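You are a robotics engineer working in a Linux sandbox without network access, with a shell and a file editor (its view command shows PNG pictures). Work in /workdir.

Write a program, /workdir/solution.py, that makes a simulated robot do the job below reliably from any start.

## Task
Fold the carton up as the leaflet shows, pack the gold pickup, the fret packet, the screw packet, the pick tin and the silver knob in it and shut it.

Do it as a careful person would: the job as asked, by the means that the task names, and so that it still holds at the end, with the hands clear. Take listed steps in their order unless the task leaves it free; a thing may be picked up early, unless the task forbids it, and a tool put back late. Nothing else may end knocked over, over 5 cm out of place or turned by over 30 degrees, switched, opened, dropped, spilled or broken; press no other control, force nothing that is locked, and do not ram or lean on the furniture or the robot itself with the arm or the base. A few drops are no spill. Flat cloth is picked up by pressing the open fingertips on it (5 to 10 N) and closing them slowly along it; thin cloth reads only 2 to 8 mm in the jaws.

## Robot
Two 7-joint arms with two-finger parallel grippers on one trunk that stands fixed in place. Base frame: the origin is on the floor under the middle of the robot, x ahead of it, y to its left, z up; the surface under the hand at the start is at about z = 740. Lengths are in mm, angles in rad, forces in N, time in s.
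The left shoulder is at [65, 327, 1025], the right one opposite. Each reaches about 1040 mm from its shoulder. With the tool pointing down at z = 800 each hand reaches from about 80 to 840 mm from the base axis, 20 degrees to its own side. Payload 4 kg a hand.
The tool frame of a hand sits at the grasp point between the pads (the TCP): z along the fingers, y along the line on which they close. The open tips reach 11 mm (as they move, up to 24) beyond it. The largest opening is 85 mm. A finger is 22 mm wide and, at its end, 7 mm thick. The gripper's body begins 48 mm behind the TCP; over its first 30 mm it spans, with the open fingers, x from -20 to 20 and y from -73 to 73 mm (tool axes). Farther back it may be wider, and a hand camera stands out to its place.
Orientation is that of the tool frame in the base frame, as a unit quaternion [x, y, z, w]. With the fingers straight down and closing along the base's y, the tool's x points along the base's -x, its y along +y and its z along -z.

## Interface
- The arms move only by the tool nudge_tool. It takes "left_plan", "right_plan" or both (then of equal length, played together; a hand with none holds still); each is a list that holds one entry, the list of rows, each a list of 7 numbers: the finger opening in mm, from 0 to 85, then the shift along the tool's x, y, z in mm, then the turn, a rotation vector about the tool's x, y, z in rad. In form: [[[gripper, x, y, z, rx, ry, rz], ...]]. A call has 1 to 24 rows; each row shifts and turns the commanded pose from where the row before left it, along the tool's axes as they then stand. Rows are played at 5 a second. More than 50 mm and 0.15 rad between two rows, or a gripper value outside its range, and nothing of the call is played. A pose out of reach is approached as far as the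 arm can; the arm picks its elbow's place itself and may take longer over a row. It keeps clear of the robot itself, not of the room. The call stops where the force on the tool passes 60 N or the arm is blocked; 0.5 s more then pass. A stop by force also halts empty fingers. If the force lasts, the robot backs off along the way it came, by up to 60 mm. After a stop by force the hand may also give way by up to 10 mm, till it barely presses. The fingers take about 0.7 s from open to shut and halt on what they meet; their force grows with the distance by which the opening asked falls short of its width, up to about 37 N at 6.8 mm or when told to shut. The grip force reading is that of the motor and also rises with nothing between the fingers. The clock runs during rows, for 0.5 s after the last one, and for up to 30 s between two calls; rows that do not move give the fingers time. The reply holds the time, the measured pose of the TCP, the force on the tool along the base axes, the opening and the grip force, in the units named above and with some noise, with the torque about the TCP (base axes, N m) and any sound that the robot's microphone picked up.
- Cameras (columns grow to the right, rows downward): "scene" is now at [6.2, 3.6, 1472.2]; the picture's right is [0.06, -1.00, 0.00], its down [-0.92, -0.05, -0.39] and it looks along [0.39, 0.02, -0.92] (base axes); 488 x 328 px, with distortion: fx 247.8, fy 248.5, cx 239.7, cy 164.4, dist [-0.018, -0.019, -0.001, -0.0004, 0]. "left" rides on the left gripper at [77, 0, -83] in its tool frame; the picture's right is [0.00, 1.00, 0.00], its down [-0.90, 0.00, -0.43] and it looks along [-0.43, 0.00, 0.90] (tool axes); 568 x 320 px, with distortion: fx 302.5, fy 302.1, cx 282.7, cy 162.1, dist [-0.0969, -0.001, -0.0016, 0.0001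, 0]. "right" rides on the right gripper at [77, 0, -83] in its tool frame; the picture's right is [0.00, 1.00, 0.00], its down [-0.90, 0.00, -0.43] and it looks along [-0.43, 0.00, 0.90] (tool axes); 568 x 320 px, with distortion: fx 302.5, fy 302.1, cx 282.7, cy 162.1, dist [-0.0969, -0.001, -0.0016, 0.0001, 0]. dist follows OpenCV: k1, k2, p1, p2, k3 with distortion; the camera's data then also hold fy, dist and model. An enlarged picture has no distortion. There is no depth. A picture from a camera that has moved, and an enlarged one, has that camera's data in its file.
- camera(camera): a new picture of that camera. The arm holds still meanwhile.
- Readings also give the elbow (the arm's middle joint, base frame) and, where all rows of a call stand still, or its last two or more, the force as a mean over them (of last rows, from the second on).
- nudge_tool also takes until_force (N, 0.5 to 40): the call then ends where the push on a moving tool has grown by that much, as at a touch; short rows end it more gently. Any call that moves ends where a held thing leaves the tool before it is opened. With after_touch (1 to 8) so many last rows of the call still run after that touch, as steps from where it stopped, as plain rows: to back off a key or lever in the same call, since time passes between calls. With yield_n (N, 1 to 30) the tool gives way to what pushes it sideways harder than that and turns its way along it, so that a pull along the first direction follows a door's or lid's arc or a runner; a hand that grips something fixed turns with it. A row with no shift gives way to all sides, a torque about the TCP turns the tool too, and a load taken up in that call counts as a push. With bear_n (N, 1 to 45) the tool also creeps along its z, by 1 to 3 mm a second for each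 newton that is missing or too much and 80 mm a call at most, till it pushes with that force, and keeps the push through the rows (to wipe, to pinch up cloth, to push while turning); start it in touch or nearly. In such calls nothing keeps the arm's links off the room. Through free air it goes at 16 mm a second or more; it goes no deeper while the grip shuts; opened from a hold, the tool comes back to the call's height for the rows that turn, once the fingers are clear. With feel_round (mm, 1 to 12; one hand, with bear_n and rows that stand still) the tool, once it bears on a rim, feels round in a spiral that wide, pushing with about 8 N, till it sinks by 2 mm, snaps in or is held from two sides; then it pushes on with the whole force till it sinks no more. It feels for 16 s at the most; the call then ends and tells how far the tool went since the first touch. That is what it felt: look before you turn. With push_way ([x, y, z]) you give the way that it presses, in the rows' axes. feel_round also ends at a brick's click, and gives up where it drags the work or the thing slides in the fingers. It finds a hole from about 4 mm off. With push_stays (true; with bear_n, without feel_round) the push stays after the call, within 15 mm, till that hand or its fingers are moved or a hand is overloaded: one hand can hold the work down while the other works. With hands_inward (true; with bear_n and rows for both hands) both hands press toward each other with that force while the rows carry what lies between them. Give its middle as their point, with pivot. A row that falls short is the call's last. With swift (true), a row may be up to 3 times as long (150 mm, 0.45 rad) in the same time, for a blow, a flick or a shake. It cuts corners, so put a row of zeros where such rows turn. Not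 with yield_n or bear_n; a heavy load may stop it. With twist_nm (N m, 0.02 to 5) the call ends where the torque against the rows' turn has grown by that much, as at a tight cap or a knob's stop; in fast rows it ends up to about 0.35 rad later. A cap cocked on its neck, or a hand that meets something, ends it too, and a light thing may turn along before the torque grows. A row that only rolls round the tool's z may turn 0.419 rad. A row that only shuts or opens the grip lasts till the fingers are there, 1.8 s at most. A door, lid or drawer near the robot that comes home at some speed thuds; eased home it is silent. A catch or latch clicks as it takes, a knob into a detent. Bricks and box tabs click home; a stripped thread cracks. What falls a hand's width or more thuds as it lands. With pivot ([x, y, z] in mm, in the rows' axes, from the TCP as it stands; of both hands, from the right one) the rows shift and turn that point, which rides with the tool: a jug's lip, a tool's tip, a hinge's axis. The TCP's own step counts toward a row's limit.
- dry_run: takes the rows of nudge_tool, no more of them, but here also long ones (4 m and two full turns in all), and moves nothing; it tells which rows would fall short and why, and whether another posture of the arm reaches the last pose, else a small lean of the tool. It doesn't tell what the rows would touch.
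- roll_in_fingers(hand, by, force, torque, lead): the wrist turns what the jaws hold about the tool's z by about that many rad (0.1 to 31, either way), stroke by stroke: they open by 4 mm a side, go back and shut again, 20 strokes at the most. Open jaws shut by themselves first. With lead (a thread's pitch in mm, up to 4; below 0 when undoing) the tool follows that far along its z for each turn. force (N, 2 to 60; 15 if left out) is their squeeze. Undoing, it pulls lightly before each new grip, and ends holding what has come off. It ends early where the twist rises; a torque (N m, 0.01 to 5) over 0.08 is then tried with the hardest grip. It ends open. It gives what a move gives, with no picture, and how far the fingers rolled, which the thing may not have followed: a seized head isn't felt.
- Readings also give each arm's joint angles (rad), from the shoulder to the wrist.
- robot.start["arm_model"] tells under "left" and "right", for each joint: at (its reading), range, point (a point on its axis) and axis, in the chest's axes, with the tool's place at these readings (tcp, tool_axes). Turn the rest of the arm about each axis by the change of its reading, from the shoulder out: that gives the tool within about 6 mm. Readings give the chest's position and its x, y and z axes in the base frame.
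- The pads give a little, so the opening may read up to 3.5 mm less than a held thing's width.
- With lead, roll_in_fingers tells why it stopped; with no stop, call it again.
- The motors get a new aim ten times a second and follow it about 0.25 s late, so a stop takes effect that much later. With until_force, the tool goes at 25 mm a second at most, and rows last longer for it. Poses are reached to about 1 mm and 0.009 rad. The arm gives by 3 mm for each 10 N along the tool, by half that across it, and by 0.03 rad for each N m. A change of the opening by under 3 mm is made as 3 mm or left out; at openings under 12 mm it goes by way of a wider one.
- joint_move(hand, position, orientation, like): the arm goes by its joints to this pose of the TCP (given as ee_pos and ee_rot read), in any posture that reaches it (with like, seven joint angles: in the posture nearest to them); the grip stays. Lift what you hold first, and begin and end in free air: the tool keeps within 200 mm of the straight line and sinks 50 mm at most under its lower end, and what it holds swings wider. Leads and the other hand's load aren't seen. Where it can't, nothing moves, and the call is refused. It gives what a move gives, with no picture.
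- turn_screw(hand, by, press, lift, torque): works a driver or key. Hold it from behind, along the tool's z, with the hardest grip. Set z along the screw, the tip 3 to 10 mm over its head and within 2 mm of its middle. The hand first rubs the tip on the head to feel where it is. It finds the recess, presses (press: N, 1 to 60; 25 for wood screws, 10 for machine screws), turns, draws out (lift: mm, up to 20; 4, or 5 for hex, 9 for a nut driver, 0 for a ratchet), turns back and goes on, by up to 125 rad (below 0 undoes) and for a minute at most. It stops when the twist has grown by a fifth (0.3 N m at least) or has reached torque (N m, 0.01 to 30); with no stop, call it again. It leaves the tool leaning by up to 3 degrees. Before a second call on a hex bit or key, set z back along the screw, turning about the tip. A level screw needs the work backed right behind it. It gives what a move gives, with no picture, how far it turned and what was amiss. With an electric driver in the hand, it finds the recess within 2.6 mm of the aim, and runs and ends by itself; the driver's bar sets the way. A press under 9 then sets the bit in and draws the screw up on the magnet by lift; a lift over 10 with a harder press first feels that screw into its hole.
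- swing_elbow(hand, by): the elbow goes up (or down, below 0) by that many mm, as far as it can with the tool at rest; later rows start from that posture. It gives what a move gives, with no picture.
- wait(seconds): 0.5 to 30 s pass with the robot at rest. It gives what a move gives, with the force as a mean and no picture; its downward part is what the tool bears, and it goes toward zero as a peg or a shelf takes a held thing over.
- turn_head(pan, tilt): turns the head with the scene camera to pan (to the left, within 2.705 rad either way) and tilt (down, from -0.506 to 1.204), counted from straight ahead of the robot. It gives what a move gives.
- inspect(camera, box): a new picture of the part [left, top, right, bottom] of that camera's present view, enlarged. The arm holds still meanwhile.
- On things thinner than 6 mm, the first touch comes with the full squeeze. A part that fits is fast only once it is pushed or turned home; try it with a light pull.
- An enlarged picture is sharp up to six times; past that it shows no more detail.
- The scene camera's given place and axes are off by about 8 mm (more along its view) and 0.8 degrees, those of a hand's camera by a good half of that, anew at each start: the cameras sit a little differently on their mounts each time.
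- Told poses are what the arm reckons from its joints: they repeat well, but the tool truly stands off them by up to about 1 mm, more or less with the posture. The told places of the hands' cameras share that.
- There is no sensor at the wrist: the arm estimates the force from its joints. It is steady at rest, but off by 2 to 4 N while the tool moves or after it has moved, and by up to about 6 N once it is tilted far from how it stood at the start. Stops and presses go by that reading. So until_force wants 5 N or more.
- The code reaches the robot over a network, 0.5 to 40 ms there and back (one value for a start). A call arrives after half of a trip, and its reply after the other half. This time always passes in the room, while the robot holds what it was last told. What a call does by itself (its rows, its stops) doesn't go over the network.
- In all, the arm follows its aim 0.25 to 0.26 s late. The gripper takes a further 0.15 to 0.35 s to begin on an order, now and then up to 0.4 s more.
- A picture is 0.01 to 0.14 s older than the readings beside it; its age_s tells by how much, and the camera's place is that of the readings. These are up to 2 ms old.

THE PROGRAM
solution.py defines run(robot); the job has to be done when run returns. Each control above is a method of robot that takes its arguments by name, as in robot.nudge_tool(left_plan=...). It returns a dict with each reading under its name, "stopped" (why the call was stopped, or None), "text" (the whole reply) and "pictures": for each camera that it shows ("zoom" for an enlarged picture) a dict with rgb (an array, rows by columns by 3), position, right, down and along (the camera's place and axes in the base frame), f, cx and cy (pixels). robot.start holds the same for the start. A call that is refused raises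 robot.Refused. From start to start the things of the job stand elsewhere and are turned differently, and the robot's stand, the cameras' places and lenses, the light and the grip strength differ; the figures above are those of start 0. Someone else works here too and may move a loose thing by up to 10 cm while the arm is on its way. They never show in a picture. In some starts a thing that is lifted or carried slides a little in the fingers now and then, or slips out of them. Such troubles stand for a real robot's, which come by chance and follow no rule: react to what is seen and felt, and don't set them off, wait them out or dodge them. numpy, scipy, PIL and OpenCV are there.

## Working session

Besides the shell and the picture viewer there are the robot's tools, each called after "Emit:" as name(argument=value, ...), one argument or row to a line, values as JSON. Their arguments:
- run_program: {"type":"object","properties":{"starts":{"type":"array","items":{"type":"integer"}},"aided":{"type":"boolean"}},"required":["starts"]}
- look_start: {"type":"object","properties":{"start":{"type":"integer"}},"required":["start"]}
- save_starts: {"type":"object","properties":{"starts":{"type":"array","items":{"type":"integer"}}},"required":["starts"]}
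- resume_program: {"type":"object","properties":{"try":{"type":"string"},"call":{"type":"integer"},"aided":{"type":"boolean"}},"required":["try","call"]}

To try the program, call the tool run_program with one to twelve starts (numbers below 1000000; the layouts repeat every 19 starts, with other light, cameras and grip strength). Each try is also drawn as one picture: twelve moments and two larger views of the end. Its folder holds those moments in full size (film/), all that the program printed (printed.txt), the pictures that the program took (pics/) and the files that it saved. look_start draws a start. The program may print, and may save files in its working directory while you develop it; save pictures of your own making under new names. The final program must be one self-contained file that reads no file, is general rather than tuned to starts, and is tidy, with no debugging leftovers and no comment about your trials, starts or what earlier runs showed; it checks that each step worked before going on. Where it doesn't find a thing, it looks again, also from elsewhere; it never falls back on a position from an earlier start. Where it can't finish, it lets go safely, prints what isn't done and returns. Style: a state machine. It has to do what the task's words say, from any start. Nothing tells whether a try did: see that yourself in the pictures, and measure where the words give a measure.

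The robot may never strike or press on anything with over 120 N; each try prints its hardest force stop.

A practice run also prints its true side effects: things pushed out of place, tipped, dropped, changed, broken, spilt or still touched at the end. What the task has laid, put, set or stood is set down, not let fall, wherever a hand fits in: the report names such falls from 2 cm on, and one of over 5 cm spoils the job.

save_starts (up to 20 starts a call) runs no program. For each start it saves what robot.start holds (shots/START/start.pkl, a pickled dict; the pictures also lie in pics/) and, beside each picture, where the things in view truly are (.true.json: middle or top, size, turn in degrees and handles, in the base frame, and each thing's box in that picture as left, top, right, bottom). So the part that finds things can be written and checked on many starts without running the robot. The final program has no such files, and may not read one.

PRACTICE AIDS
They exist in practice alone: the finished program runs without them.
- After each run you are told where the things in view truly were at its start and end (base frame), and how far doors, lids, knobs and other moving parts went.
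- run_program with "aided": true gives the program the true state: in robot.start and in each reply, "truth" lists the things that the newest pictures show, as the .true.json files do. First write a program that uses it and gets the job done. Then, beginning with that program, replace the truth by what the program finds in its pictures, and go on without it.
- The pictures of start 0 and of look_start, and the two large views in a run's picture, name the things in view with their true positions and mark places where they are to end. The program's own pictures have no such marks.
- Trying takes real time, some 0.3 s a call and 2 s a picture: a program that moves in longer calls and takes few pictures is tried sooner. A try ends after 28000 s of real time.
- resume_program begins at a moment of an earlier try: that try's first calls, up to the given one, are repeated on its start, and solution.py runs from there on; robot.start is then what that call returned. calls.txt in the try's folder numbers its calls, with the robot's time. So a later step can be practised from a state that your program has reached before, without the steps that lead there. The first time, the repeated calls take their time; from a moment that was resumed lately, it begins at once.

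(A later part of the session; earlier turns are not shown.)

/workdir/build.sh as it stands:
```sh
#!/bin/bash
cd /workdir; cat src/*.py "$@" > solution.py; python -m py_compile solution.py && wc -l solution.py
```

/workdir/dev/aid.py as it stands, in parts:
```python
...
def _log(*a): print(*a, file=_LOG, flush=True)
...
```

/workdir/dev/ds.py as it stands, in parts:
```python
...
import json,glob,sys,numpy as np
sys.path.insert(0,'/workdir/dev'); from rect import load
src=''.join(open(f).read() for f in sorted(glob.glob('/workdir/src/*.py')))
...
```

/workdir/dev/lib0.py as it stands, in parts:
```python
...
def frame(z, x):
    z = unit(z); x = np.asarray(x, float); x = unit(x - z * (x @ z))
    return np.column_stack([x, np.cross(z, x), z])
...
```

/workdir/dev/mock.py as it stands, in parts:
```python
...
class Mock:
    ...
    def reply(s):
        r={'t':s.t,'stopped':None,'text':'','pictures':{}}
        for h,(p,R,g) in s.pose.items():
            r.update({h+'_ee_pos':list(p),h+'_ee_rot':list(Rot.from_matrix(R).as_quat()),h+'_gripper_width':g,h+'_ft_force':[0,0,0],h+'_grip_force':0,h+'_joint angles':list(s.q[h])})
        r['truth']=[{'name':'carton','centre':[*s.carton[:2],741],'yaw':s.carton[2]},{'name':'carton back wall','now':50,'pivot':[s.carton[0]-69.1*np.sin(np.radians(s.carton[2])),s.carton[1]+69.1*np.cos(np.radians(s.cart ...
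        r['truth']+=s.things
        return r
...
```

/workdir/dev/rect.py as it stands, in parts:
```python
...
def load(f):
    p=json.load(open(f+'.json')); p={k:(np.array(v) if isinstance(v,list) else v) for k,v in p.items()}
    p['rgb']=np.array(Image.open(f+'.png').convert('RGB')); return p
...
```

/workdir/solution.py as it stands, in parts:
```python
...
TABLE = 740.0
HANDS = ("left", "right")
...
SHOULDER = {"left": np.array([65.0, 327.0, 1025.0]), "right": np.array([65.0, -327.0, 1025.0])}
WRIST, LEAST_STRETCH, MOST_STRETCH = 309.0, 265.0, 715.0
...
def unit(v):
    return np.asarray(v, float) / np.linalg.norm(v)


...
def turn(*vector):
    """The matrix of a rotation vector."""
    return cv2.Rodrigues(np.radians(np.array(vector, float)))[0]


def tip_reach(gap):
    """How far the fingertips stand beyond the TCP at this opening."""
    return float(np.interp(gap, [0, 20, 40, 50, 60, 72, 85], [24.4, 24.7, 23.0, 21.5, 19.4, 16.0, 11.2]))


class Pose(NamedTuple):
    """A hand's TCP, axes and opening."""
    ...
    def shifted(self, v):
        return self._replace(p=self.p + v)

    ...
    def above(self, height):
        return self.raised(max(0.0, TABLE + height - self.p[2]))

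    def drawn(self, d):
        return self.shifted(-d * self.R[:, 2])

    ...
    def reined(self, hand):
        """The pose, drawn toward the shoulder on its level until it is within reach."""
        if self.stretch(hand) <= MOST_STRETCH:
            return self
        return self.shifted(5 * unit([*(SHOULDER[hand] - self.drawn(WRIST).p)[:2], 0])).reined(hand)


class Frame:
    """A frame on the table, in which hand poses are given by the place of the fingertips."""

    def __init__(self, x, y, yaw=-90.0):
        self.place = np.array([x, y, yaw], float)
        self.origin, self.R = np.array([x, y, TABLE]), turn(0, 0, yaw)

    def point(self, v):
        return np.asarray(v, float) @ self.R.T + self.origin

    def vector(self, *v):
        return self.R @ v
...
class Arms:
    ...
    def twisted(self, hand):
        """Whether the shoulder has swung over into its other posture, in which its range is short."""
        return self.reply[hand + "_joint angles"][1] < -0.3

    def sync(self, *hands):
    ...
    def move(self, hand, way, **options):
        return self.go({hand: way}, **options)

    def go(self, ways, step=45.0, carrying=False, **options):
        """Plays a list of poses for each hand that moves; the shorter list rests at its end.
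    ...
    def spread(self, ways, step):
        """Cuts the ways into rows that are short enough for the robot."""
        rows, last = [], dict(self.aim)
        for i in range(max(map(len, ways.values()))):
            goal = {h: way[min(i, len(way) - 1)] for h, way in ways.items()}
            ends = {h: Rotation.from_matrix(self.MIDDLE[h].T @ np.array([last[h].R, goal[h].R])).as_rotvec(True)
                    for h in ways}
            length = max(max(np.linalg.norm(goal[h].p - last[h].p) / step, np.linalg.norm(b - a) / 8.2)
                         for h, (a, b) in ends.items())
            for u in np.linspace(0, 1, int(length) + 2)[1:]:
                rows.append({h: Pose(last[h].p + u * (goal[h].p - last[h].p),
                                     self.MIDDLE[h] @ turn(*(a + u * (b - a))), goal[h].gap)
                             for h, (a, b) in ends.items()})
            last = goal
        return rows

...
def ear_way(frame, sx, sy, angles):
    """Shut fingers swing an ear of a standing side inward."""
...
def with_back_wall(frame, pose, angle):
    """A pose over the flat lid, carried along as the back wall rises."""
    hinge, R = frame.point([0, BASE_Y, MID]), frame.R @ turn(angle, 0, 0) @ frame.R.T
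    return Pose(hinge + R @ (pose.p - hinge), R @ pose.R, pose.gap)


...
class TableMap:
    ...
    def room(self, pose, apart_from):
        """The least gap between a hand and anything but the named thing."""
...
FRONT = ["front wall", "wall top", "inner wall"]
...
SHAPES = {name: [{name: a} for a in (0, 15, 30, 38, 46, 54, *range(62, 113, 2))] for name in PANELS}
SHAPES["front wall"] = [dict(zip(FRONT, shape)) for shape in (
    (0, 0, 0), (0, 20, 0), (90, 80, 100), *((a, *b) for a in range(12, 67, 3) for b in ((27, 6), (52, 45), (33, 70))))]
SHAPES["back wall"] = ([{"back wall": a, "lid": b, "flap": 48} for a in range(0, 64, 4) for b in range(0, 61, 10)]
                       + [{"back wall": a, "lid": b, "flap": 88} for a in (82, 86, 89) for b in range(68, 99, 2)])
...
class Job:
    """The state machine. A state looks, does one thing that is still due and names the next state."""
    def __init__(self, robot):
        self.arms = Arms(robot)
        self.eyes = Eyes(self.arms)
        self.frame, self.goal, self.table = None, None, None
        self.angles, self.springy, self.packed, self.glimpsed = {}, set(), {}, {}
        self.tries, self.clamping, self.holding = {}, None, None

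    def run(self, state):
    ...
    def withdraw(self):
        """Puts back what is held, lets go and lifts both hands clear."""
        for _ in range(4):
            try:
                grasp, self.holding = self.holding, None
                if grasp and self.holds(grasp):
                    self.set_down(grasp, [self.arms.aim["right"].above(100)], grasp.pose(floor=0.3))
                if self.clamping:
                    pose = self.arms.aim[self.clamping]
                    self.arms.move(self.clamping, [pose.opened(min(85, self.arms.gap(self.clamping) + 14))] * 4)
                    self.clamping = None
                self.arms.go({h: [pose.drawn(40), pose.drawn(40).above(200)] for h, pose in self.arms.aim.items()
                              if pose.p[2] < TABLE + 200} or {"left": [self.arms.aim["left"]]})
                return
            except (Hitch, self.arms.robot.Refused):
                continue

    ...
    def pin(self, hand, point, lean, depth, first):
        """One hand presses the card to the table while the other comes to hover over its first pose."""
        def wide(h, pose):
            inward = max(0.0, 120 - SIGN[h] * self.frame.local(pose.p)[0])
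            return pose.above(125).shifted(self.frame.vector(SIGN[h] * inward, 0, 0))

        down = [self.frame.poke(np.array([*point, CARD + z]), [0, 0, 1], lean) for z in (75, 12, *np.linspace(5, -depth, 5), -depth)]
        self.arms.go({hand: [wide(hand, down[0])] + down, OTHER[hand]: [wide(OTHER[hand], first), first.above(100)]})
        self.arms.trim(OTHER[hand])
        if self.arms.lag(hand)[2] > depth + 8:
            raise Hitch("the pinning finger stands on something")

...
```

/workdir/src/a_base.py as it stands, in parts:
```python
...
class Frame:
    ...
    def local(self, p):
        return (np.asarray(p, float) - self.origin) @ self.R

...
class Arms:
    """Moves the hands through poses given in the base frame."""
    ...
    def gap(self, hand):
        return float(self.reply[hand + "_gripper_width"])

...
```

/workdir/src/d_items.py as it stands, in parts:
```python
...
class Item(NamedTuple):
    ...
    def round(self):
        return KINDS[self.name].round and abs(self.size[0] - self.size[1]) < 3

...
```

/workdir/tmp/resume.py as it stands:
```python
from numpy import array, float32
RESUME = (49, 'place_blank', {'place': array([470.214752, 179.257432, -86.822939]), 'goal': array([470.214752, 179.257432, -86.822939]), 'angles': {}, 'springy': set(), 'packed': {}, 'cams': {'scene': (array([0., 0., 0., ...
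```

View /workdir/runs/061_start125/film.png

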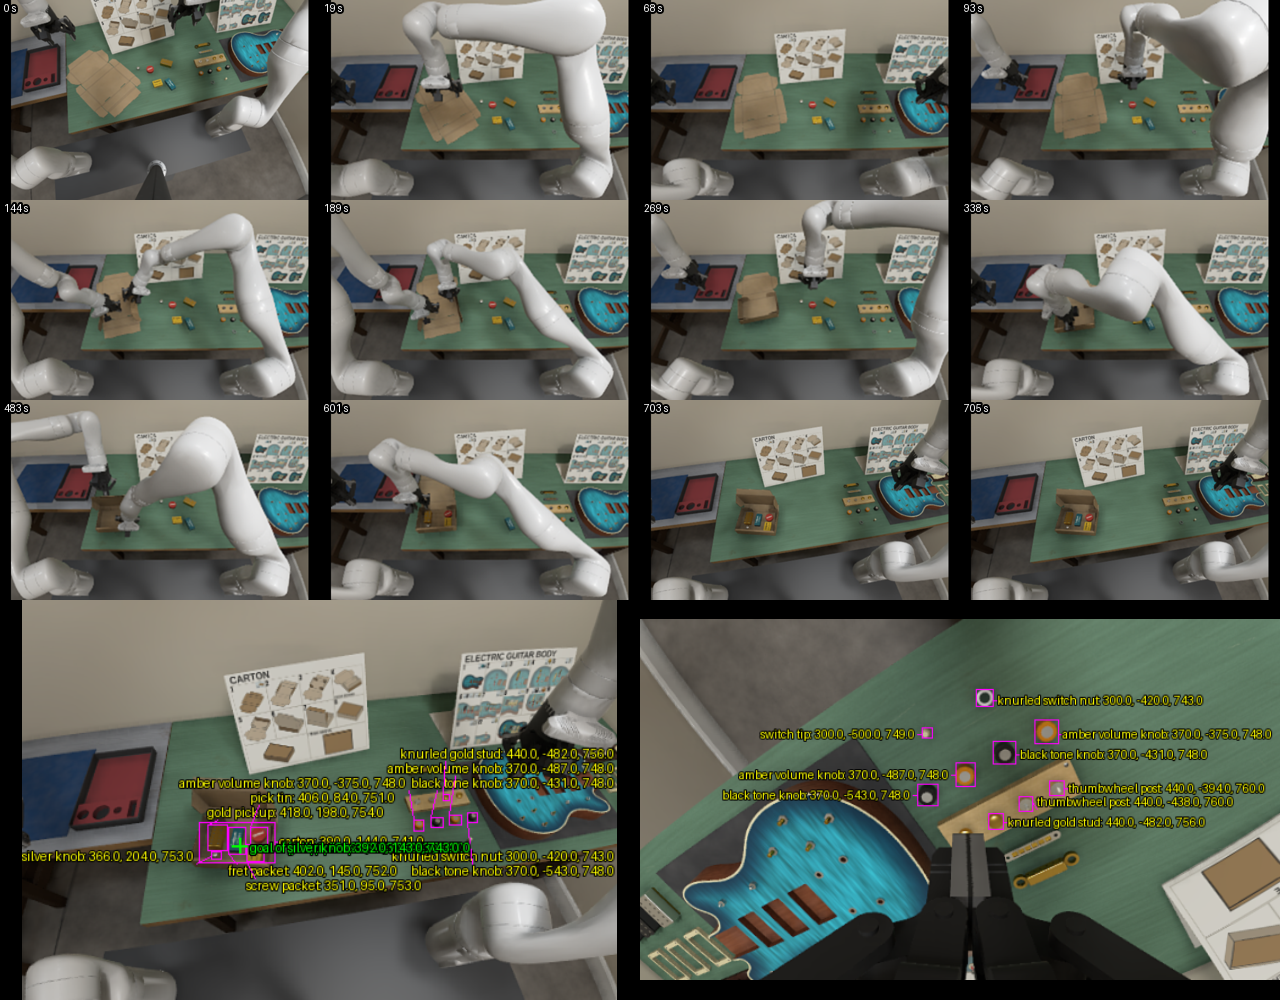

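```bash
cd /workdir; grep -E "joints|   >" runs/061_start125/log.txt | awk '$2>190 && $2<230' | cut -c1-230 | head -12; grep -vE "joints|items|trim" runs/061_start125/log.txt | tail -22 | cut -c1-200; python - <<'E'
import cv2, numpy as np, glob, json
recs=[json.loads(l) for l in open('runs/061_start125/rec.jsonl')]
pics=sorted(p for p in glob.glob('runs/061_start125/pics/*.png') if not p.split('/')[-1].startswith('000'))
print(len(recs),len(pics))
sel=[p for r,p in zip(recs,pics) if r['n'] in (196,204,206,220,228)]
print([(r['n'],p[-14:]) for r,p in zip(recs,pics) if 190<r['n']<230])
ims=[cv2.resize(cv2.imread(p),(640,430)) for p in sel[:3]]
cv2.imwrite('tmp/m.png',np.hstack(ims))
E
```

```text
   > 210 raise_lid:1633 left hand out of reach, approached as far as the arm can: row 5 (row 5: joint 4 at its end (1 is at the shoulder); short by 28.0 mm and 0.0 rad)
   joints 210 raise_lid:1633 left [-39.  49. -86. 145. 103.  72.  61.]
   > 211 raise_lid:1633 left hand out of reach, approached as far as the arm can: row 1 (row 1: joint 4 at its end (1 is at the shoulder); short by 26.0 mm and 0.017 rad)
   joints 211 raise_lid:1633 left [-40.  48. -86. 145. 103.  70.  61.]
   > 212 raise_lid:1633 left hand out of reach, approached as far as the arm can: row 1 (row 1: joint 4 at its end (1 is at the shoulder); short by 22.0 mm and 0.017 rad)
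   joints 212 raise_lid:1633 left [-40.  47. -86. 145. 103.  69.  61.]
   > 213 raise_lid:1633 left hand out of reach, approached as far as the arm can: row 1 (row 1: joint 4 at its end (1 is at the shoulder); short by 19.0 mm and 0.017 rad)
   joints 213 raise_lid:1633 left [-40.  45. -86. 145. 101.  68.  62.]
   > 214 raise_lid:1633 left hand out of reach, approached as far as the arm can: row 1 (row 1: joint 4 at its end (1 is at the shoulder); short by 18.0 mm and 0.017 rad)
   joints 214 raise_lid:1633 left [-41.  45. -86. 145. 101.  67.  62.]
   > 215 raise_lid:1633 left hand out of reach, approached as far as the arm can: row 1 (row 1: joint 4 at its end (1 is at the shoulder); short by 16.0 mm and 0.017 rad)
   joints 215 raise_lid:1633 left [-41.  44. -86. 145. 101.  66.  62.]
== pack call 297 t=602
   fit [375.9 213.3 -85.4] share 1.00 err [-1.1 -0.7  0.6] tilt 0 | LFE=90 LS=89
   pick fret packet [ 347.2 -183.1  109. ] yaw -251 (0, 0) 30 56
   moved fret packet [347.0, -183.0, 749.0] -> [388.0, 217.0, 752.0] tilt 0
== pack call 315 t=635
   fit [375.8 213.3 -85.4] share 1.00 err [-1.2 -0.7  0.6] tilt 0 | LFE=90 LS=89
== check_packing call 321 t=640
== shut call 324 t=648
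   fit [376.  213.5 -85.4] share 1.00 err [-1.  -0.5  0.6] tilt 0 | LBE=95 LFE=90 LW=91 LS=89 RBE=95 RFE=90 RW=95 RS=89 WT=89
      BW 40/None L 0/None F 48/None 
   STOP 334 tuck_lid:1714 < shut:1685 stopped in row 5 (left hand): the held thing left the tool; the commanded pose is now the measured one
== shut call 341 t=691
   moved gold pickup [388.0, 272.0, 754.0] -> [418.0, 198.0, 754.0] tilt 0
   moved fret packet [388.0, 217.0, 752.0] -> [402.0, 145.0, 752.0] tilt 0
   moved screw packet [355.0, 156.0, 753.0] -> [351.0, 95.0, 753.0] tilt 0
   moved pick tin [409.0, 161.0, 751.0] -> [406.0, 84.0, 751.0] tilt 0
   moved silver knob [339.0, 262.0, 753.0] -> [366.0, 204.0, 753.0] tilt 0
   fit [ 402.3  204.4 -102.2] share 0.33 err [12.3 60.4 -0.2] tilt 0 | LFE=90 LW=91 LS=89 L=51 F=-18 RBE=89 RFE=90 RW=94 RS=89
   fit [518.4 159.9 -86.7] share 0.09 err [128.4  15.9  15.3] tilt 0 | LW=91 LS=89
   fit [517.5 158.3 -87.8] share 0.11 err [127.5  14.3  14.2] tilt 0 | 
   fit [499.  160.8 -86.8] share 0.11 err [109.   16.8  15.2] tilt 0 | LW=91 LS=89 F=-18
   peek 355 end LW=91 LS=89 [390.0, 144.0, 741.0] -102.0
109 109
[(196, 's/232_zoom.png'), (204, 's/241_zoom.png'), (205, 's/242_zoom.png'), (220, 's/258_zoom.png'), (228, 's/267_zoom.png')]
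```

View /workdir/tmp/m.png

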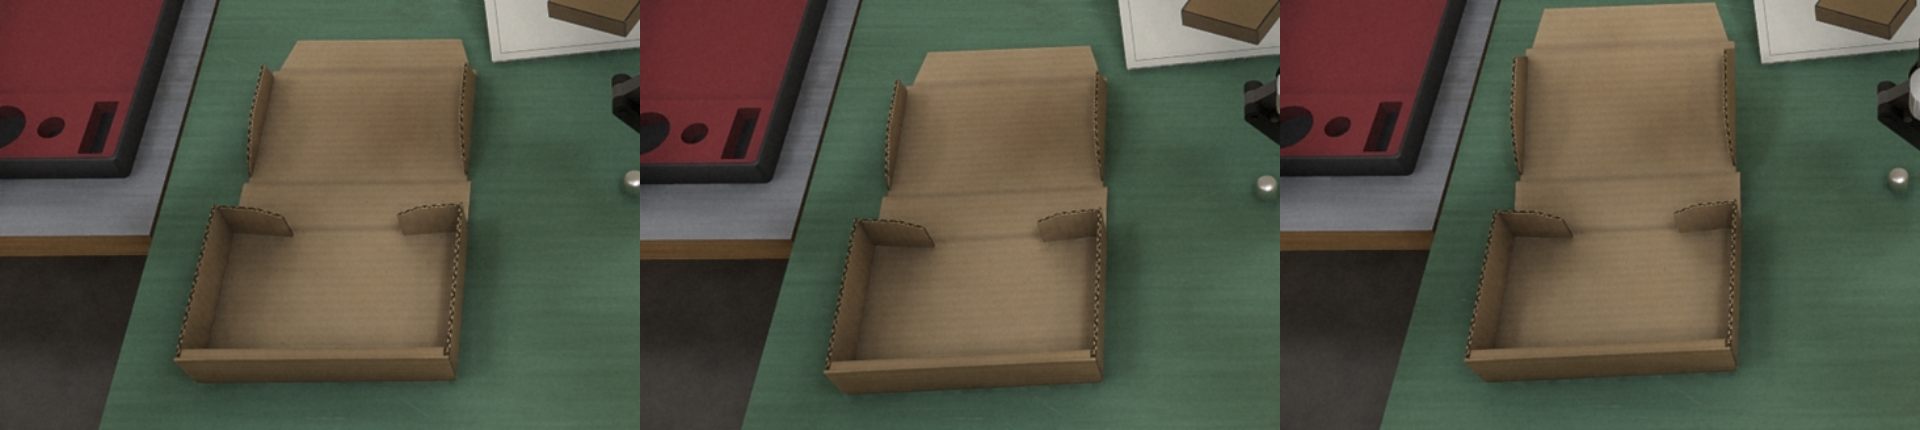

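```bash
cd /workdir; cat dev/res.py; grep -E "==|route|drag" runs/061_start123/log.txt | sed -n 1,22p | cut -c1-120; sed -n 100,103p runs/060_start123/calls.txt; for r in runs/061_* runs/059_*; do echo -n "$r: "; grep route $r/log.txt | awk '{print $2,$3,$4,$5, $7,$8}' | uniq -w 14 | tr '\n' '|' | cut -c1-200; echo; done
```

```text
"""res.py <run dir> <call> [extra dev files] -> solution.py resuming at that state"""
import sys,pickle,json,os,subprocess,numpy as np
d,n=sys.argv[1],int(sys.argv[2]); S=None
if os.path.exists(d+'/states.pkl'):
    f=open(d+'/states.pkl','rb')
    while True:
        try: r=pickle.load(f)
        except EOFError: break
        if r[0]==n: S=r
else:
    R=[json.loads(l) for l in open(d+'/rec.jsonl')]; cams={}
    for r in R:
        if r['n']<=n+3: cams[r['kw']['camera']]=(r['mount'],r['green'])
    cams['right']=(next((r['mount'] for r in R if r['kw']['camera']=='right' and any(r['mount'])),[0]*6),cams['right'][1])
    r=[r for r in R if r['n']<=n][-1]; name=[l.split()[1] for l in open(d+'/log.txt') if f' call {n} ' in l][-1]
    S=(n,name,dict(place=r['place'],goal=None,angles=r['angles'],springy=r['springy'],packed={},cams=cams,gaps={}))
np.set_printoptions(precision=6)
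open('/workdir/tmp/resume.py','w').write('from numpy import array, float32\nRESUME = '+repr(S)+'\n')
subprocess.run(['/workdir/build.sh','dev/aid.py','tmp/resume.py',*sys.argv[3:]]); print(S[1],{k:round(v) for k,v in S[2]['angles'].items()})
== survey call 0 t=0
== place_blank call 15 t=28
   route [459.4 159.8 -88.6] 15 unfit 0.1 risk 0 []
   drag [ 54.5  27.3 -18.2] [-120.    0.] [120.  -97.1]
== place_blank call 23 t=47
   route [459.4 159.8 -88.6] 3 unfit 0.1 risk 0 []
   drag [10.7  2.9 -3.6] [-120.   -97.1] [120.  -97.1]
== place_blank call 31 t=62
   route [459.4 159.8 -88.6] 1 unfit 0.1 risk 0 []
== fold_sides call 45 t=85
== fold_sides call 54 t=117
== fold_sides call 63 t=146
== fold_ears call 65 t=148
== fold_ears call 70 t=166
== fold_ears call 76 t=186
== fold_ears call 81 t=199
== fold_ears call 86 t=212
== raise_front call 88 t=215
== raise_front call 96 t=234
== lock_front call 98 t=238
== lock_front call 110 t=264
== place_box call 112 t=268
100 241.4 s nudge_tool
101 241.4 s inspect
102 242.2 s inspect
103 247.9 s nudge_tool
runs/061_start123: [459.4 159.8 -88.6] 15 0.1 risk|[400.6 170.1 -88.6] 8 0.2 risk|

runs/061_start124: [467.7 159.4 -91.1] 10 0.1 risk|[399.2 175.1 -89.2] 10 0.1 risk|

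runs/061_start125: [450.8 216.7 -77.1] 14 32.8 risk|[383.5 216.6 -89.5] 15 1.0 risk|

runs/061_start126: [461.9 156.1 -91.8] 25 0.2 risk|[392.7 171.8 -92.1] 10 0.2 risk|

runs/061_start129: [491.1 215.1 -92.5] 14 4.0 risk|[397.1 184.6 -91.5] 16 0.1 risk|

runs/061_start130: [468.2 165.6 -90.5] 42 0.0 risk|[399.6 172.6 -88.4] 10 0.2 risk|

runs/061_start131: [478.7 193.7 -91.9] 20 1.0 risk|[400.8 223.7 -88.9] 13 1.1 risk|

runs/061_start142: [459.3 161.9 -88.8] 15 0.1 risk|[391.7 170.5 -89.2] 9 0.1 risk|

runs/059_start38: [464.5 200. -90.4] 20 8.6 risk|[391.3 191.8 -87.8] 10 0.2 risk|

runs/059_start42: [468.4 168.9 -89.9] 42 0.0 risk|[394.5 171.1 -90.7] 9 0.1 risk|

runs/059_start43: [445.9 214.7 -77.3] 25 30.1 risk|[389.6 208.8 -87.5] 9 0.7 risk|

runs/059_start51: [464.2 163.2 -86.9] 24 0.3 risk|[395.8 172.6 -91.4] 10 0.1 risk|

runs/059_start52: [469.9 177. -89.6] 8 0.1 risk|[393.1 175.7 -88.8] 9 0.1 risk|

runs/059_start56: [475. 202.6 -88.9] 26 1.1 risk|[409.3 222.7 -88. ] unfit 1.5|
```

```bash
cd /workdir; cat > tmp/x.py <<'E'
STOP_AT = ("place_box",)
_c0 = Arms.call
def _c1(self, name, **kw):
    r = _c0(self, name, **kw)
    if name == "nudge_tool": _log("      call", _N[0], len((kw.get("right_plan") or kw["left_plan"])[0]), "rows", "gap", self.gap("right"), "F", r["right_ft_force"], _JOB[0].frame.local(r["right_ee_pos"]), r["stopped"])
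    return r
Arms.call = _c1
E
python dev/res.py runs/061_start123 98 tmp/x.py
```

```text
1854 solution.py
lock_front {'left side': 82, 'right side': 82, 'left back ear': 94, 'right back ear': 92, 'left front ear': 76, 'right front ear': 78, 'front wall': 51, 'wall top': 27, 'inner wall': 6}
```

Emit:
resume_program(
  try="060_start123",
  call=100,
  aided=true,
)

```text
start 123: the program ran to its end; ended at 367 s after 92 calls; force stops 0; side effects: spares roll is still touched; spares inner is still touched; picture: runs/062_start123/film.png
truly, at the start (base frame, mm): carton middle [400.0, 131.0, 741.0], turned -69.0 degrees; gold pickup middle [499.0, -292.0, 751.0], turned 4.0 degrees; carton inside top [402.0, 132.0, 743.0], turned -69.0 degrees; fret packet middle [347.0, -146.0, 749.0], turned -157.0 degrees; screw packet middle [484.0, -117.0, 750.0], turned -26.0 degrees; pick tin middle [348.0, -243.0, 748.0], turned 36.0 degrees; silver knob middle [512.0, -184.0, 750.0], turned -5.0 degrees; thumbwheel post middle [440.0, -394.0, 760.0], turned -90.0 degrees; thumbwheel post middle [440.0, -438.0, 760.0], turned -90.0 degrees; saddle bridge middle [510.0, -460.0, 746.0], turned 0.0 degrees; gold tailpiece middle [562.0, -460.0, 747.0], turned 0.0 degrees; knurled gold stud middle [440.0, -482.0, 756.0], turned -90.0 degrees; amber volume knob middle [370.0, -375.0, 748.0], turned -90.0 degrees; black tone knob middle [370.0, -431.0, 748.0], turned -90.0 degrees; knurled gold stud middle [440.0, -526.0, 756.0], turned -90.0 degrees; carton right side middle [445.0, 15.0, 741.0], turned to 0.0 degrees (shut 90.0, open 0.0)
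truly, at the end (base frame, mm): carton middle [317.0, -379.0, 937.0], turned -30.0 degrees; gold pickup middle [499.0, -292.0, 751.0], turned 4.0 degrees; carton inside top [319.0, -377.0, 937.0], turned -30.0 degrees; fret packet middle [347.0, -146.0, 749.0], turned -157.0 degrees; screw packet middle [484.0, -117.0, 750.0], turned -26.0 degrees; pick tin middle [348.0, -243.0, 748.0], turned 36.0 degrees; silver knob middle [512.0, -184.0, 750.0], turned -5.0 degrees; carton inner wall middle [263.0, -429.0, 1054.0], turned to 3.7 degrees (shut 90.0, open 0.0); carton wall top middle [268.0, -431.0, 1028.0], turned to 18.2 degrees (shut 90.0, open 0.0); carton front wall middle [276.0, -426.0, 1004.0], turned to 27.4 degrees (shut 90.0, open 0.0); carton right front ear middle [355.0, -441.0, 1018.0], turned to 80.3 degrees (shut 90.0, open 0.0); carton left front ear middle [222.0, -366.0, 991.0], turned to 75.8 degrees (shut 90.0, open 0.0); carton right side middle [412.0, -416.0, 975.0], turned to 80.7 degrees (shut 90.0, open 0.0); carton right back ear middle [421.0, -363.0, 931.0], turned to 93.8 degrees (shut 90.0, open 0.0); carton left side middle [232.0, -313.0, 934.0], turned to 79.2 degrees (shut 90.0, open 0.0); carton left back ear middle [286.0, -285.0, 902.0], turned to 94.0 degrees (shut 90.0, open 0.0)
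truly, parts that move: carton right side turns from 90 (shut) to 0 (open) degrees: 0 at the start, 0 to 143.2 on the way, 80.7 at the end; carton front wall turns from 90 (shut) to 0 (open) degrees: -0 at the start, -0.1 to 90.6 on the way, 27.4 at the end; carton wall top turns from 90 (shut) to 0 (open) degrees: -0 at the start, -0 to 98.3 on the way, 18.2 at the end; carton inner wall turns from 90 (shut) to 0 (open) degrees: -0 at the start, -0 to 25.8 on the way, 3.7 at the end; carton back wall turns from 90 (shut) to 0 (open) degrees: -0 at the start, -0 to 1.3 on the way, 0.5 at the end; carton right front ear turns from 90 (shut) to 0 (open) degrees: -0 at the start, -19.8 to 151.6 on the way, 80.3 at the end; carton left side turns from 90 (shut) to 0 (open) degrees: 0 at the start, 0 to 146.4 on the way, 79.2 at the end; carton left front ear turns from 90 (shut) to 0 (open) degrees: -0 at the start, -27.9 to 148.8 on the way, 75.8 at the end
lock_front: a pose is out of reach
lock_front: a pose is out of reach
Gave up: the carton can't be found. Not done: lock_front, place_box, crease_lid, raise_lid, pack, check_packing, shut.
183s FW=27 IW=4 LBE=94 LFE=76 LS=79 RBE=94 RFE=80 RS=81 WT=18 {'rolling the front wall': 2, 'recovering in lock_front': 1}
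```

```bash
cd /workdir; cut -c1-220 $(ls -d runs/062*)/log.txt | head -60
```

```text
== lock_front call 99 t=241
   fit [460.9 160.3 -88.5] share 1.00 err [-2.1 -1.7  0.5] tilt 0 | IW=6 LBE=95 LFE=76 LS=81 RBE=95 RFE=80 RS=81 WT=38
      FW 45/39 WT 27/38 IW 6/6 
      call 101 22 rows gap 50.1 F [-1.4, 0.9, 0.1] [  40.7 -175.6  127.8] None
      call 102 3 rows gap 50.1 F [-2.4, 0.3, 1.0] [  39.9 -175.3   75.8] None
      call 103 6 rows gap 50.1 F [-0.9, 0.4, 0.9] [  40.7 -131.1   89.4] None
   > 104 _c1:1851 < roll_front:1562 < lock_front:1589 < _main:1823 right hand out of reach, approached as far as the arm can: row 19 (row 19: the arm would meet the other arm; short by 2.0 mm and 0.087 rad)
      call 104 24 rows gap 28.5 F [-3.1, 1.1, 7.0] [ 39.7 -58.3  58.5] None
   > 105 _c1:1851 < roll_front:1562 < lock_front:1589 < _main:1823 right hand out of reach, approached as far as the arm can: row 1 (row 1: the arm would meet the other arm; short by 4.0 mm and 0.087 rad)
      call 105 5 rows gap 28.5 F [-3.1, 0.9, 7.3] [ 39.7 -58.3  58.5] None
   > 106 _c1:1851 < roll_front:1562 < lock_front:1589 < _main:1823 right hand out of reach, approached as far as the arm can: row 1 (row 1: the arm would meet the other arm; short by 7.0 mm and 0.105 rad)
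      call 106 5 rows gap 23.1 F [-6.8, -1.3, 7.1] [ 39.8 -60.5  58.2] None
   > 107 _c1:1851 < roll_front:1562 < lock_front:1589 < _main:1823 right hand out of reach, approached as far as the arm can: row 1 (row 1: the arm would meet the other arm; short by 7.0 mm and 0.105 rad)
      call 107 5 rows gap 23.1 F [-6.5, -1.2, 7.1] [ 39.9 -60.4  58.2] None
   > 108 _c1:1851 < roll_front:1562 < lock_front:1589 < _main:1823 right hand out of reach, approached as far as the arm can: row 1 (row 1: the arm would meet the other arm; short by 7.0 mm and 0.105 rad)
      call 108 5 rows gap 23.1 F [-6.4, -1.1, 7.0] [ 39.9 -60.2  58.2] None
   > 109 _c1:1851 < roll_front:1562 < lock_front:1589 < _main:1823 right hand out of reach, approached as far as the arm can: row 1 (row 1: the arm would meet the other arm; short by 7.0 mm and 0.105 rad)
      call 109 5 rows gap 23.1 F [-6.2, -1.2, 7.0] [ 39.9 -60.1  58.2] None
   > 110 _c1:1851 < roll_front:1562 < lock_front:1589 < _main:1823 right hand out of reach, approached as far as the arm can: row 1 (row 1: the arm would meet the other arm; short by 7.0 mm and 0.105 rad)
      call 110 5 rows gap 23.1 F [-6.1, -1.1, 7.0] [ 39.9 -60.   58.2] None
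   HITCH a pose is out of reach
   STOP 111 _c1:1851 < withdraw:1190 < _main:1823 stopped in row 3 (right hand): the held thing left the tool; the commanded pose is now the measured one
      call 111 5 rows gap 21.3 F [-0.2, 0.9, 0.7] [ 40.2 -65.1 120.4] stopped in row 3 (right hand): the held thing left the tool; the commanded pose is now the measured one
      call 112 3 rows gap 21.3 F [-2.1, 0.1, 1.2] [ 39.8 -67.9 200.4] None
== lock_front call 112 t=262
   joints 113 _c1:1851 < fly:183 < park:1213 < look:1252 < lock_front:1583 left [ 13.  18.  29. 104. 170. -60.  20.]
      call 113 14 rows gap 0.0 F [-0.1, 0.6, 0.1] [259.1 -17.9 214.6] None
   fit [471.7 159.7 -87.9] share 1.00 err [-2.3 -1.3  0.1] tilt 0 | IW=11 LBE=95 LFE=85 LS=87 RBE=94 RFE=83 RS=85 WT=56
      FW 51/51 WT 33/56 IW 70/11 BAD
      call 115 23 rows gap 61.5 F [-0.6, 1.4, 0.4] [  39.7 -103.4  129.4] None
      call 116 3 rows gap 61.5 F [0.3, 1.1, 0.3] [  40.9 -102.2   75.3] None
      call 117 20 rows gap 44.7 F [-9.9, -9.2, 28.0] [ 41.3 -59.2  51. ] None
      call 118 10 rows gap 45.3 F [-5.5, 2.3, 11.6] [ 37.8 -58.7  42.4] None
      call 119 2 rows gap 45.3 F [-5.7, 2.0, 7.3] [ 38.1 -60.1  40.7] None
      call 120 6 rows gap 45.3 F [0.3, 3.5, 5.1] [ 38.6 -61.8  38.9] None
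      call 121 7 rows gap 3.6 F [4.0, 0.8, 3.9] [ 40.6 -60.4  37.1] None
      call 122 3 rows gap 3.6 F [4.8, 0.6, 2.2] [ 41.6 -60.5  35.7] None
      call 123 5 rows gap 21.9 F [-0.8, 1.6, 3.1] [ 39.7 -66.5  35.4] None
      call 124 2 rows gap 21.9 F [-0.3, 1.7, 3.4] [ 39.8 -65.7  35.5] None
      call 125 6 rows gap 3.6 F [2.9, 0.4, 3.9] [ 41.8 -61.6  35.6] None
      call 126 3 rows gap 3.3 F [3.0, -0.1, 5.3] [ 41.8 -61.3  35.6] None
      call 127 5 rows gap 21.9 F [-2.5, -1.0, 4.8] [ 40.3 -66.7  35.1] None
      call 128 2 rows gap 21.9 F [-1.5, -0.1, 4.8] [ 39.9 -66.   34.9] None
      call 129 6 rows gap 3.6 F [2.5, -0.8, 4.0] [ 41.4 -61.6  35.7] None
      call 130 3 rows gap 3.6 F [3.3, 0.6, 3.2] [ 41.4 -61.6  35.6] None
      call 131 5 rows gap 21.9 F [0.0, 0.8, 3.4] [ 39.4 -66.8  35.6] None
      call 132 4 rows gap 30.0 F [-0.3, 1.6, -1.0] [ 41.  -65.  104.7] None
== lock_front call 132 t=305
   joints 133 _c1:1851 < fly:183 < park:1213 < look:1252 < lock_front:1583 left [  4.  17.  17. 104. 174. -59.  15.]
      call 133 14 rows gap 0.0 F [-1.3, 0.5, 0.0] [259.7 -31.3 214.7] None
   fit [482.3 163.5 -88.2] share 0.15 err [-40.7  16.5   7.8] tilt 0 | IW=8 LBE=95 LFE=79 LS=84 RBE=94 RFE=80 RS=84 WT=48
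      call 135 11 rows gap 0.0 F [-0.8, 0.4, 1.0] [ 603.  -194.   324.6] None
   fit [521.4 145.9 -95.7] share 1.00 err [-1.6 -1.1  0.3] tilt 0 | 
      FW 39/None WT 33/None IW 70/None 
      call 139 23 rows gap 62.1 F [-1.4, -0.6, 1.1] [  39.7 -103.9  130.1] None
      call 140 3 rows gap 62.1 F [-0.5, 0.3, 0.2] [  39.6 -102.5   74.9] None
   > 141 _c1:1851 < roll_front:1562 < lock_front:1589 < _main:1823 right hand out of reach, approached as far as the arm can: row 11 (row 11: the arm would meet the other arm; short by 2.0 mm and 0.122 rad)
      call 141 20 rows gap 49.5 F [-8.9, -1.2, 0.5] [ 41.3 -62.6  55.1] None
   > 142 _c1:1851 < roll_front:1562 < lock_front:1589 < _main:1823 right hand out of reach, approached as far as the arm can: row 1 (row 1: the arm would meet the other arm; short by 4.0 mm and 0.07 rad)
      call 142 10 rows gap 47.7 F [-12.5, -1.0, 0.9] [ 41.  -64.8  54. ] None
```

```bash
cd /workdir; ls shots | head -30 | tr '\n' ' '; python - <<'E'
import pickle,numpy as np,glob
np.set_printoptions(precision=2,suppress=True,linewidth=160)
s=pickle.load(open(sorted(glob.glob('shots/*/start.pkl'))[0],'rb'))
m=s['arm_model']['left']
print(type(m), m.keys() if isinstance(m,dict) else len(m))
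J=m['joints'] if 'joints' in m else m
for j in J: print(j)
from scipy.spatial.transform import Rotation as R
P=[np.array(j['point']) for j in J]; A=[np.array(j['axis']) for j in J]
for q in (0,3,10,20,140,144,145,146):
    w=P[3]+R.from_rotvec(A[3]*(np.radians(q)-J[3]['at'])).apply(P[5]-P[3])
    print(q, np.linalg.norm(w-P[1]))
print(np.linalg.norm(np.array(m['tcp'])-P[5]))
E
ls tmp/*.png | head -40 | tr '\n' ' '; ls dev
```

```text
0 1 10 11 12 13 14 15 16 17 18 2 3 4 5 6 7 8 9 <class 'dict'> dict_keys(['at', 'range', 'point', 'axis', 'slides', 'tcp', 'tool_axes'])
at
range
point
axis
slides
tcp
tool_axes
tmp/a.png tmp/all0.png tmp/all1.png tmp/b.png tmp/m.png tmp/m2.png tmp/s0.png aid.py
chk.py
clear.py
col.py
ds.py
e1.py
e10.py
e11.py
e12.py
e13.py
e14.py
e15.py
e16.py
e17.py
e18.py
e19.py
e2.py
e20.py
e21.py
e3.py
e4.py
e5.py
e6.py
e7.py
e8.py
e9.py
ed.py
kin.py
lagl.py
lib0.py
lib1.py
mock.py
mock2.py
mock3.py
mont.py
opt.py
paths.py
rect.py
res.py
s1.py
t1.py
t10.py
t11.py
t12.py
t2.py
t3.py
t4.py
t5.py
t6.py
t7.py
t8.py
t9.py
top.py
x1.py
x2.py
x3.py
x4.py
x5.py
x6.py
x7.pyTraceback (most recent call last):
  File "<stdin>", line 9, in <module>
TypeError: string indices must be integers, not 'str'
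```

```bash
cd /workdir; python - <<'E'
import pickle,numpy as np,glob
np.set_printoptions(precision=2,suppress=True,linewidth=160)
s=pickle.load(open('shots/0/start.pkl','rb'))
m=s['arm_model']['left']
from scipy.spatial.transform import Rotation as R
P=np.array(m['point']); A=np.array(m['axis'])
print(np.degrees(m['range']).round().tolist()); print(P.tolist())
for q in (-20,-10,0,3,10,20,140,144,145,146):
    w=P[3]+R.from_rotvec(A[3]*(np.radians(q)-m['at'][3])).apply(P[5]-P[3])
    print(q, round(np.linalg.norm(w-P[1])), end=' | ')
print(np.linalg.norm(np.array(m['tcp'])-P[5]))
E
grep -l -i leaflet dev/*.py | head; grep -ci "flap" /dev/null; ls runs | head -20 | tr '\n' ' '; ls *.png 2>/dev/null; ls -la runs/001*/pics | head -20
```

```text
[[-175.0, 175.0], [-126.0, 126.0], [-175.0, 175.0], [2.0, 145.0], [-175.0, 175.0], [-117.0, 117.0], [-175.0, 175.0]]
[[60.0, 330.0, -128.4], [64.6, 327.2, 0.0], [142.0, 439.6, 160.2], [210.2, 552.2, 324.4], [354.8, 404.5, 351.8], [430.1, 330.9, 363.7], [430.2, 330.9, 196.2]]
-20 723 | -10 732 | 0 735 | 3 735 | 10 733 | 20 725 | 140 275 | 144 254 | 145 248 | 146 243 | 309.5001453957655
0
002_start11 003_start11 004_start14 005_start14 006_start14 006_start33 007_start14 008_start14 009_start14 010_start14 011_start14 012_start14 013_start14 014_start14 015_start14 016_start14 017_start14 018_start14 019_start14 020_start14 ls: cannot access 'runs/001*/pics': No such file or directory
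```

```bash
cd /workdir; grep -n "inspect" dev/e1.py dev/e2.py | head; ls runs/002_start11/pics runs/003_start11/pics | tr '\n' ' '; ls -d runs/* | head -3; ls runs/000* runs/001* 2>/dev/null | head
```

```text
runs/002_start11/pics: 000_left.json 000_left.png 000_right.json 000_right.png 000_scene.json 000_scene.png 002_scene.json 002_scene.png  runs/003_start11/pics: 000_left.json 000_left.png 000_right.json 000_right.png 000_scene.json 000_scene.png 002_zoom.json 002_zoom.png 003_zoom.json 003_zoom.png 004_zoom.json 004_zoom.png 005_zoom.json 005_zoom.png 006_zoom.json 006_zoom.png 007_zoom.json 007_zoom.png 008_zoom.json 008_zoom.png runs/002_start11
runs/003_start11
runs/004_start14
```

```bash
cd /workdir; python - <<'E'
import cv2, numpy as np
for n in range(2,9): print(n, cv2.imread(f'runs/003_start11/pics/00{n}_zoom.png').shape)
ims=[cv2.imread(f'runs/003_start11/pics/00{n}_zoom.png') for n in (2,3,4,5)]
ims=[cv2.resize(i,(800,int(800*i.shape[0]/i.shape[1]))) for i in ims]
h=max(i.shape[0] for i in ims); ims=[np.pad(i,((0,h-i.shape[0]),(0,0),(0,0))) for i in ims]
cv2.imwrite('tmp/m.png',np.vstack([np.hstack(ims[:2]),np.hstack(ims[2:])]))
E
```

```text
2 (327, 488, 3)
3 (327, 488, 3)
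4 (327, 488, 3)
5 (327, 488, 3)
6 (327, 488, 3)
7 (327, 488, 3)
8 (327, 488, 3)
```

View /workdir/tmp/m.png

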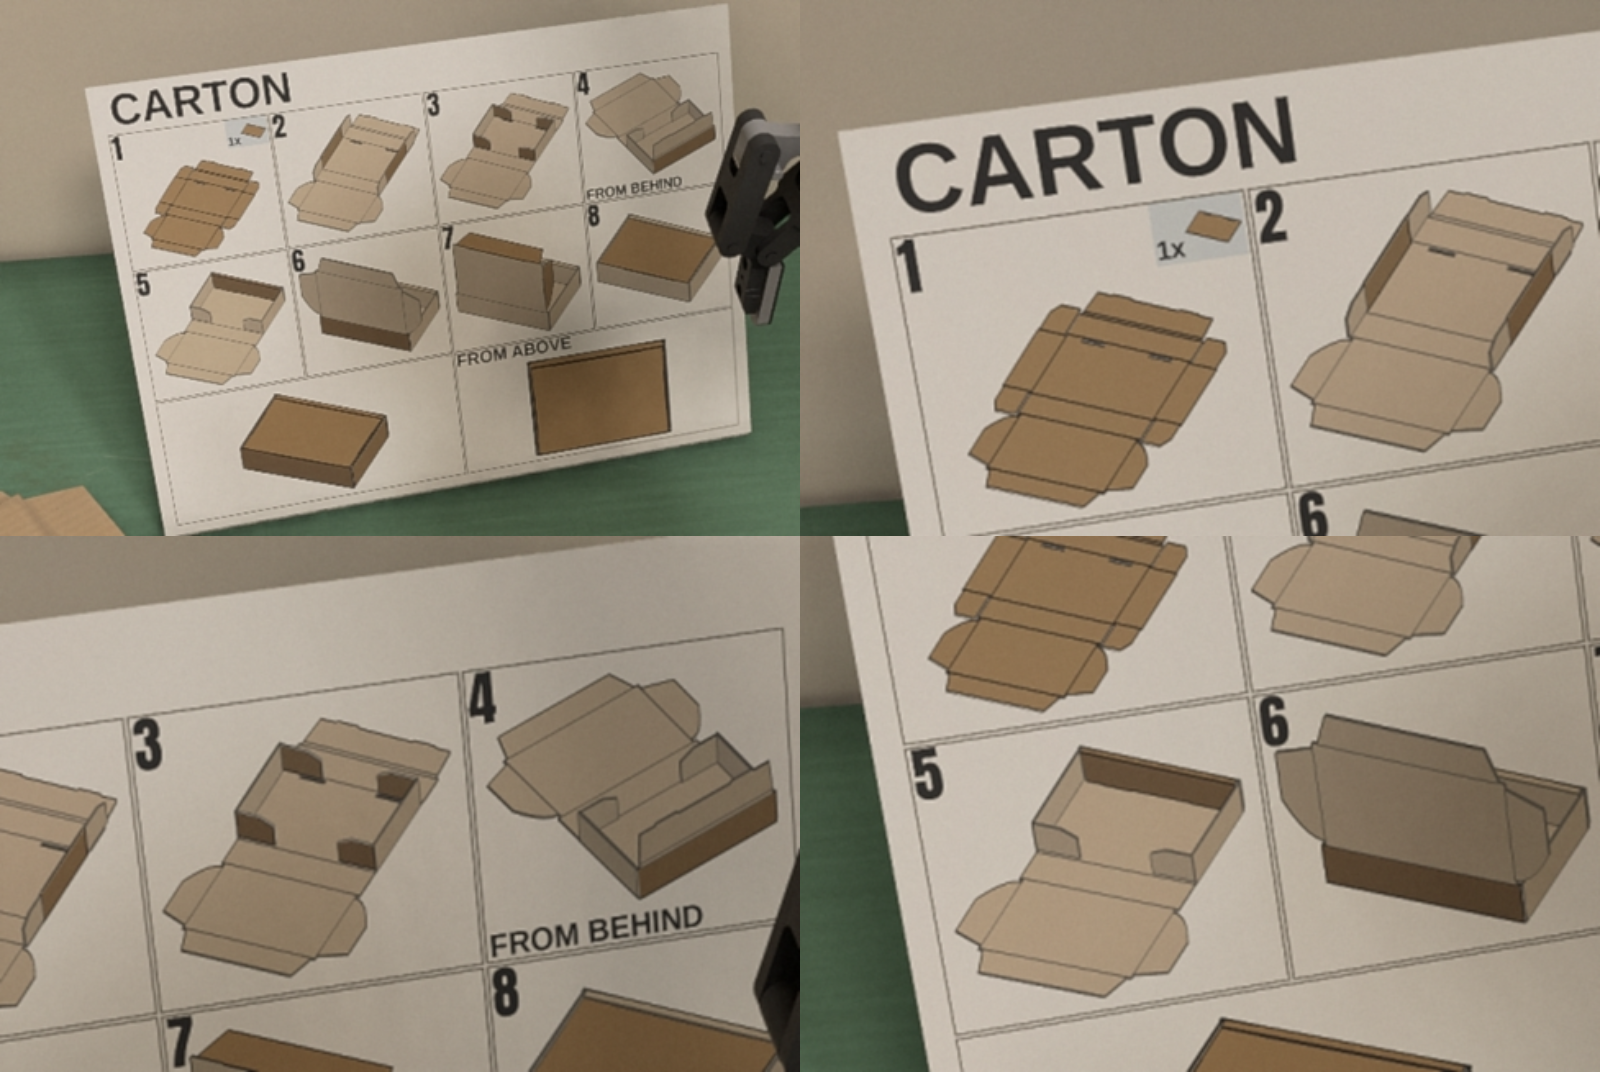

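```bash
cd /workdir; rm -rf bak/src2; cp -r src bak/src2; python - <<'E'
import sys; sys.path.insert(0,'/workdir/dev'); from ed import *
sub('A','''        return self.shifted(5 * unit([*(SHOULDER[hand] - self.drawn(WRIST).p)[:2], 0])).reined(hand)
''','''        return self.shifted(5 * unit([*(SHOULDER[hand] - self.drawn(WRIST).p)[:2], 0])).reined(hand)

    def eased(self, hand):
        """The pose, leant about the fingertips by the little that keeps the elbow off its stops."""
        stretch = self.stretch(hand)
        wanted = np.clip(stretch, LEAST_STRETCH - 6, MOST_STRETCH + 10)
        if wanted == stretch:
            return self
        tip, length = self.drawn(-tip_reach(self.gap)).p, WRIST + tip_reach(self.gap)
        span = np.linalg.norm(SHOULDER[hand] - tip)
        now, then = np.arccos(np.clip((length ** 2 + span ** 2 - np.square([stretch, wanted])) / (2 * length * span), -1, 1))
        R = turn(*np.clip(np.degrees(now - then), -14, 14) * unit(np.cross(SHOULDER[hand] - tip, self.R[:, 2])))
        return Pose(tip + R @ (self.p - tip), R @ self.R, self.gap)
''')
sub('A','''        """Whether the shoulder has swung over into its other posture, in which its range is short."""
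        return self.reply[hand + "_joint angles"][1] < -0.3
''','''        """Whether shoulder or wrist has swung over into its other posture, in which the arm has less room."""
        joints = self.reply[hand + "_joint angles"]
        return joints[1] < -0.3 or joints[5] < 0
''')
sub('A','''            goal = {h: way[min(i, len(way) - 1)] for h, way in ways.items()}''','''            goal = {h: way[min(i, len(way) - 1)].eased(h) for h, way in ways.items()}''')
sub('G','''SHAPES["front wall"] = [dict(zip(FRONT, shape)) for shape in (
    (0, 0, 0), (0, 20, 0), (90, 80, 100), *((a, *b) for a in range(12, 67, 3) for b in ((27, 6), (52, 45), (33, 70))))]
''','''SHAPES["flap"] = [{"flap": a} for a in (0, 12, 35, 48)]
SHAPES["front wall"] = [dict(zip(FRONT, shape)) for shape in (
    (0, 0, 0), (0, 20, 0), (90, 80, 100),
    *((a, *b) for a in range(12, 67, 3) for b in ((27, 6), (40, 7), (55, 10), (52, 45), (33, 70))))]
''')
sub('G','''        self.tries, self.clamping, self.holding = {}, None, None
''','''        self.tries, self.clamping, self.pinning, self.holding = {}, None, None, None
''')
sub('G','''        """Puts back what is held, lets go and lifts both hands clear."""''','''        """Puts back what is held, lets go and lifts the hands clear, last the one that pins the card."""''')
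sub('G','''                self.arms.go({h: [pose.drawn(40), pose.drawn(40).above(200)] for h, pose in self.arms.aim.items()
                              if pose.p[2] < TABLE + 200} or {"left": [self.arms.aim["left"]]})
                return
''','''                for hand in sorted(HANDS, key=lambda h: h == self.pinning):
                    pose = self.arms.aim[hand]
                    if pose.p[2] < TABLE + 200:
                        self.arms.move(hand, [pose.drawn(40), pose.drawn(40).above(200)])
                return
''')
sub('G','''        self.arms.go({hand: [wide(hand, down[0])] + down,''','''        self.pinning = hand
        self.arms.go({hand: [wide(hand, down[0])] + down,''')
E
cat >> dev/aid.py <<'E'
_park = Job.park
def _pk(self, far=False):
    _park(self, far); _log("   post", _N[0], *(np.degrees(self.arms.reply[h + "_joint angles"]).round().astype(int) for h in HANDS), "far" if far else "")
Job.park = _pk
_tw = Arms.twisted
def _tw2(self, h):
    r = _tw(self, h)
    if r: _log("   TWISTED", _N[0], h, np.degrees(self.reply[h + "_joint angles"]).round())
    return r
Arms.twisted = _tw2
_pin = Job.pin
def _pn(self, hand, *a):
    _pin(self, hand, *a); _log("   pin", _N[0], hand, a[0], np.array(self.arms.reply[hand + "_ft_force"]), np.degrees(self.arms.reply[hand + "_joint angles"]).round().astype(int), np.array(self.arms.reply[hand + "_elbow"]).round())
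Job.pin = _pn
E
cat > tmp/x.py <<'E'
STOP_AT = ("place_box",)
_c0 = Arms.call
def _c1(self, name, **kw):
    r = _c0(self, name, **kw)
    if name == "nudge_tool": _log("      call", _N[0], len((kw.get("right_plan") or kw["left_plan"])[0]), "rows", "gap", self.gap("right"), "F", r["right_ft_force"], _JOB[0].frame.local(r["right_ee_pos"]), r["stopped"])
    if "other arm" in r["text"] and name == "nudge_tool":
        _log("elbow", r["left_elbow"], r["right_elbow"], np.degrees(r["left_joint angles"]).round(), r["left_ft_force"])
        s = _c0(self, "swing_elbow", hand="left", by=-50)
        _log("elbow", s["left_elbow"], np.degrees(s["left_joint angles"]).round(), s["left_ft_force"], s["text"][:200])
    return r
Arms.call = _c1
Arms.twisted = lambda self, h: False
E
python dev/res.py runs/061_start123 98 tmp/x.py; python - <<'E'
import sys; sys.path.insert(0,'/workdir'); import os; os.chdir('/workdir/tmp')
import solution as S
F=S.Frame(491,215,-90)
p=S.ear_way(F,1,1,[168])[0]; q=p.eased('right'); print(p.stretch('right'),q.stretch('right'),p.drawn(-24).p,q.drawn(-24).p)
F=S.Frame(379,210,-88); p=S.with_back_wall(F,F.pose([-96,185,13],(4,25)),62); q=p.eased('left'); print(p.stretch('left'),q.stretch('left'),p.drawn(-24).p,q.drawn(-24).p,p.R[:,2],q.R[:,2])
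E
```

```text
1891 solution.py
lock_front {'left side': 82, 'right side': 82, 'left back ear': 94, 'right back ear': 92, 'left front ear': 76, 'right front ear': 78, 'front wall': 51, 'wall top': 27, 'inner wall': 6}
692.0992968770078 692.0992968770078 [517.  137.7 752.4] [517.  137.7 752.4]
246.5368872135546 258.99999999999994 [488.6 309.9 849.5] [488.6 309.9 849.5] [ 0.6  0.1 -0.8] [ 0.6  0.1 -0.8]
```

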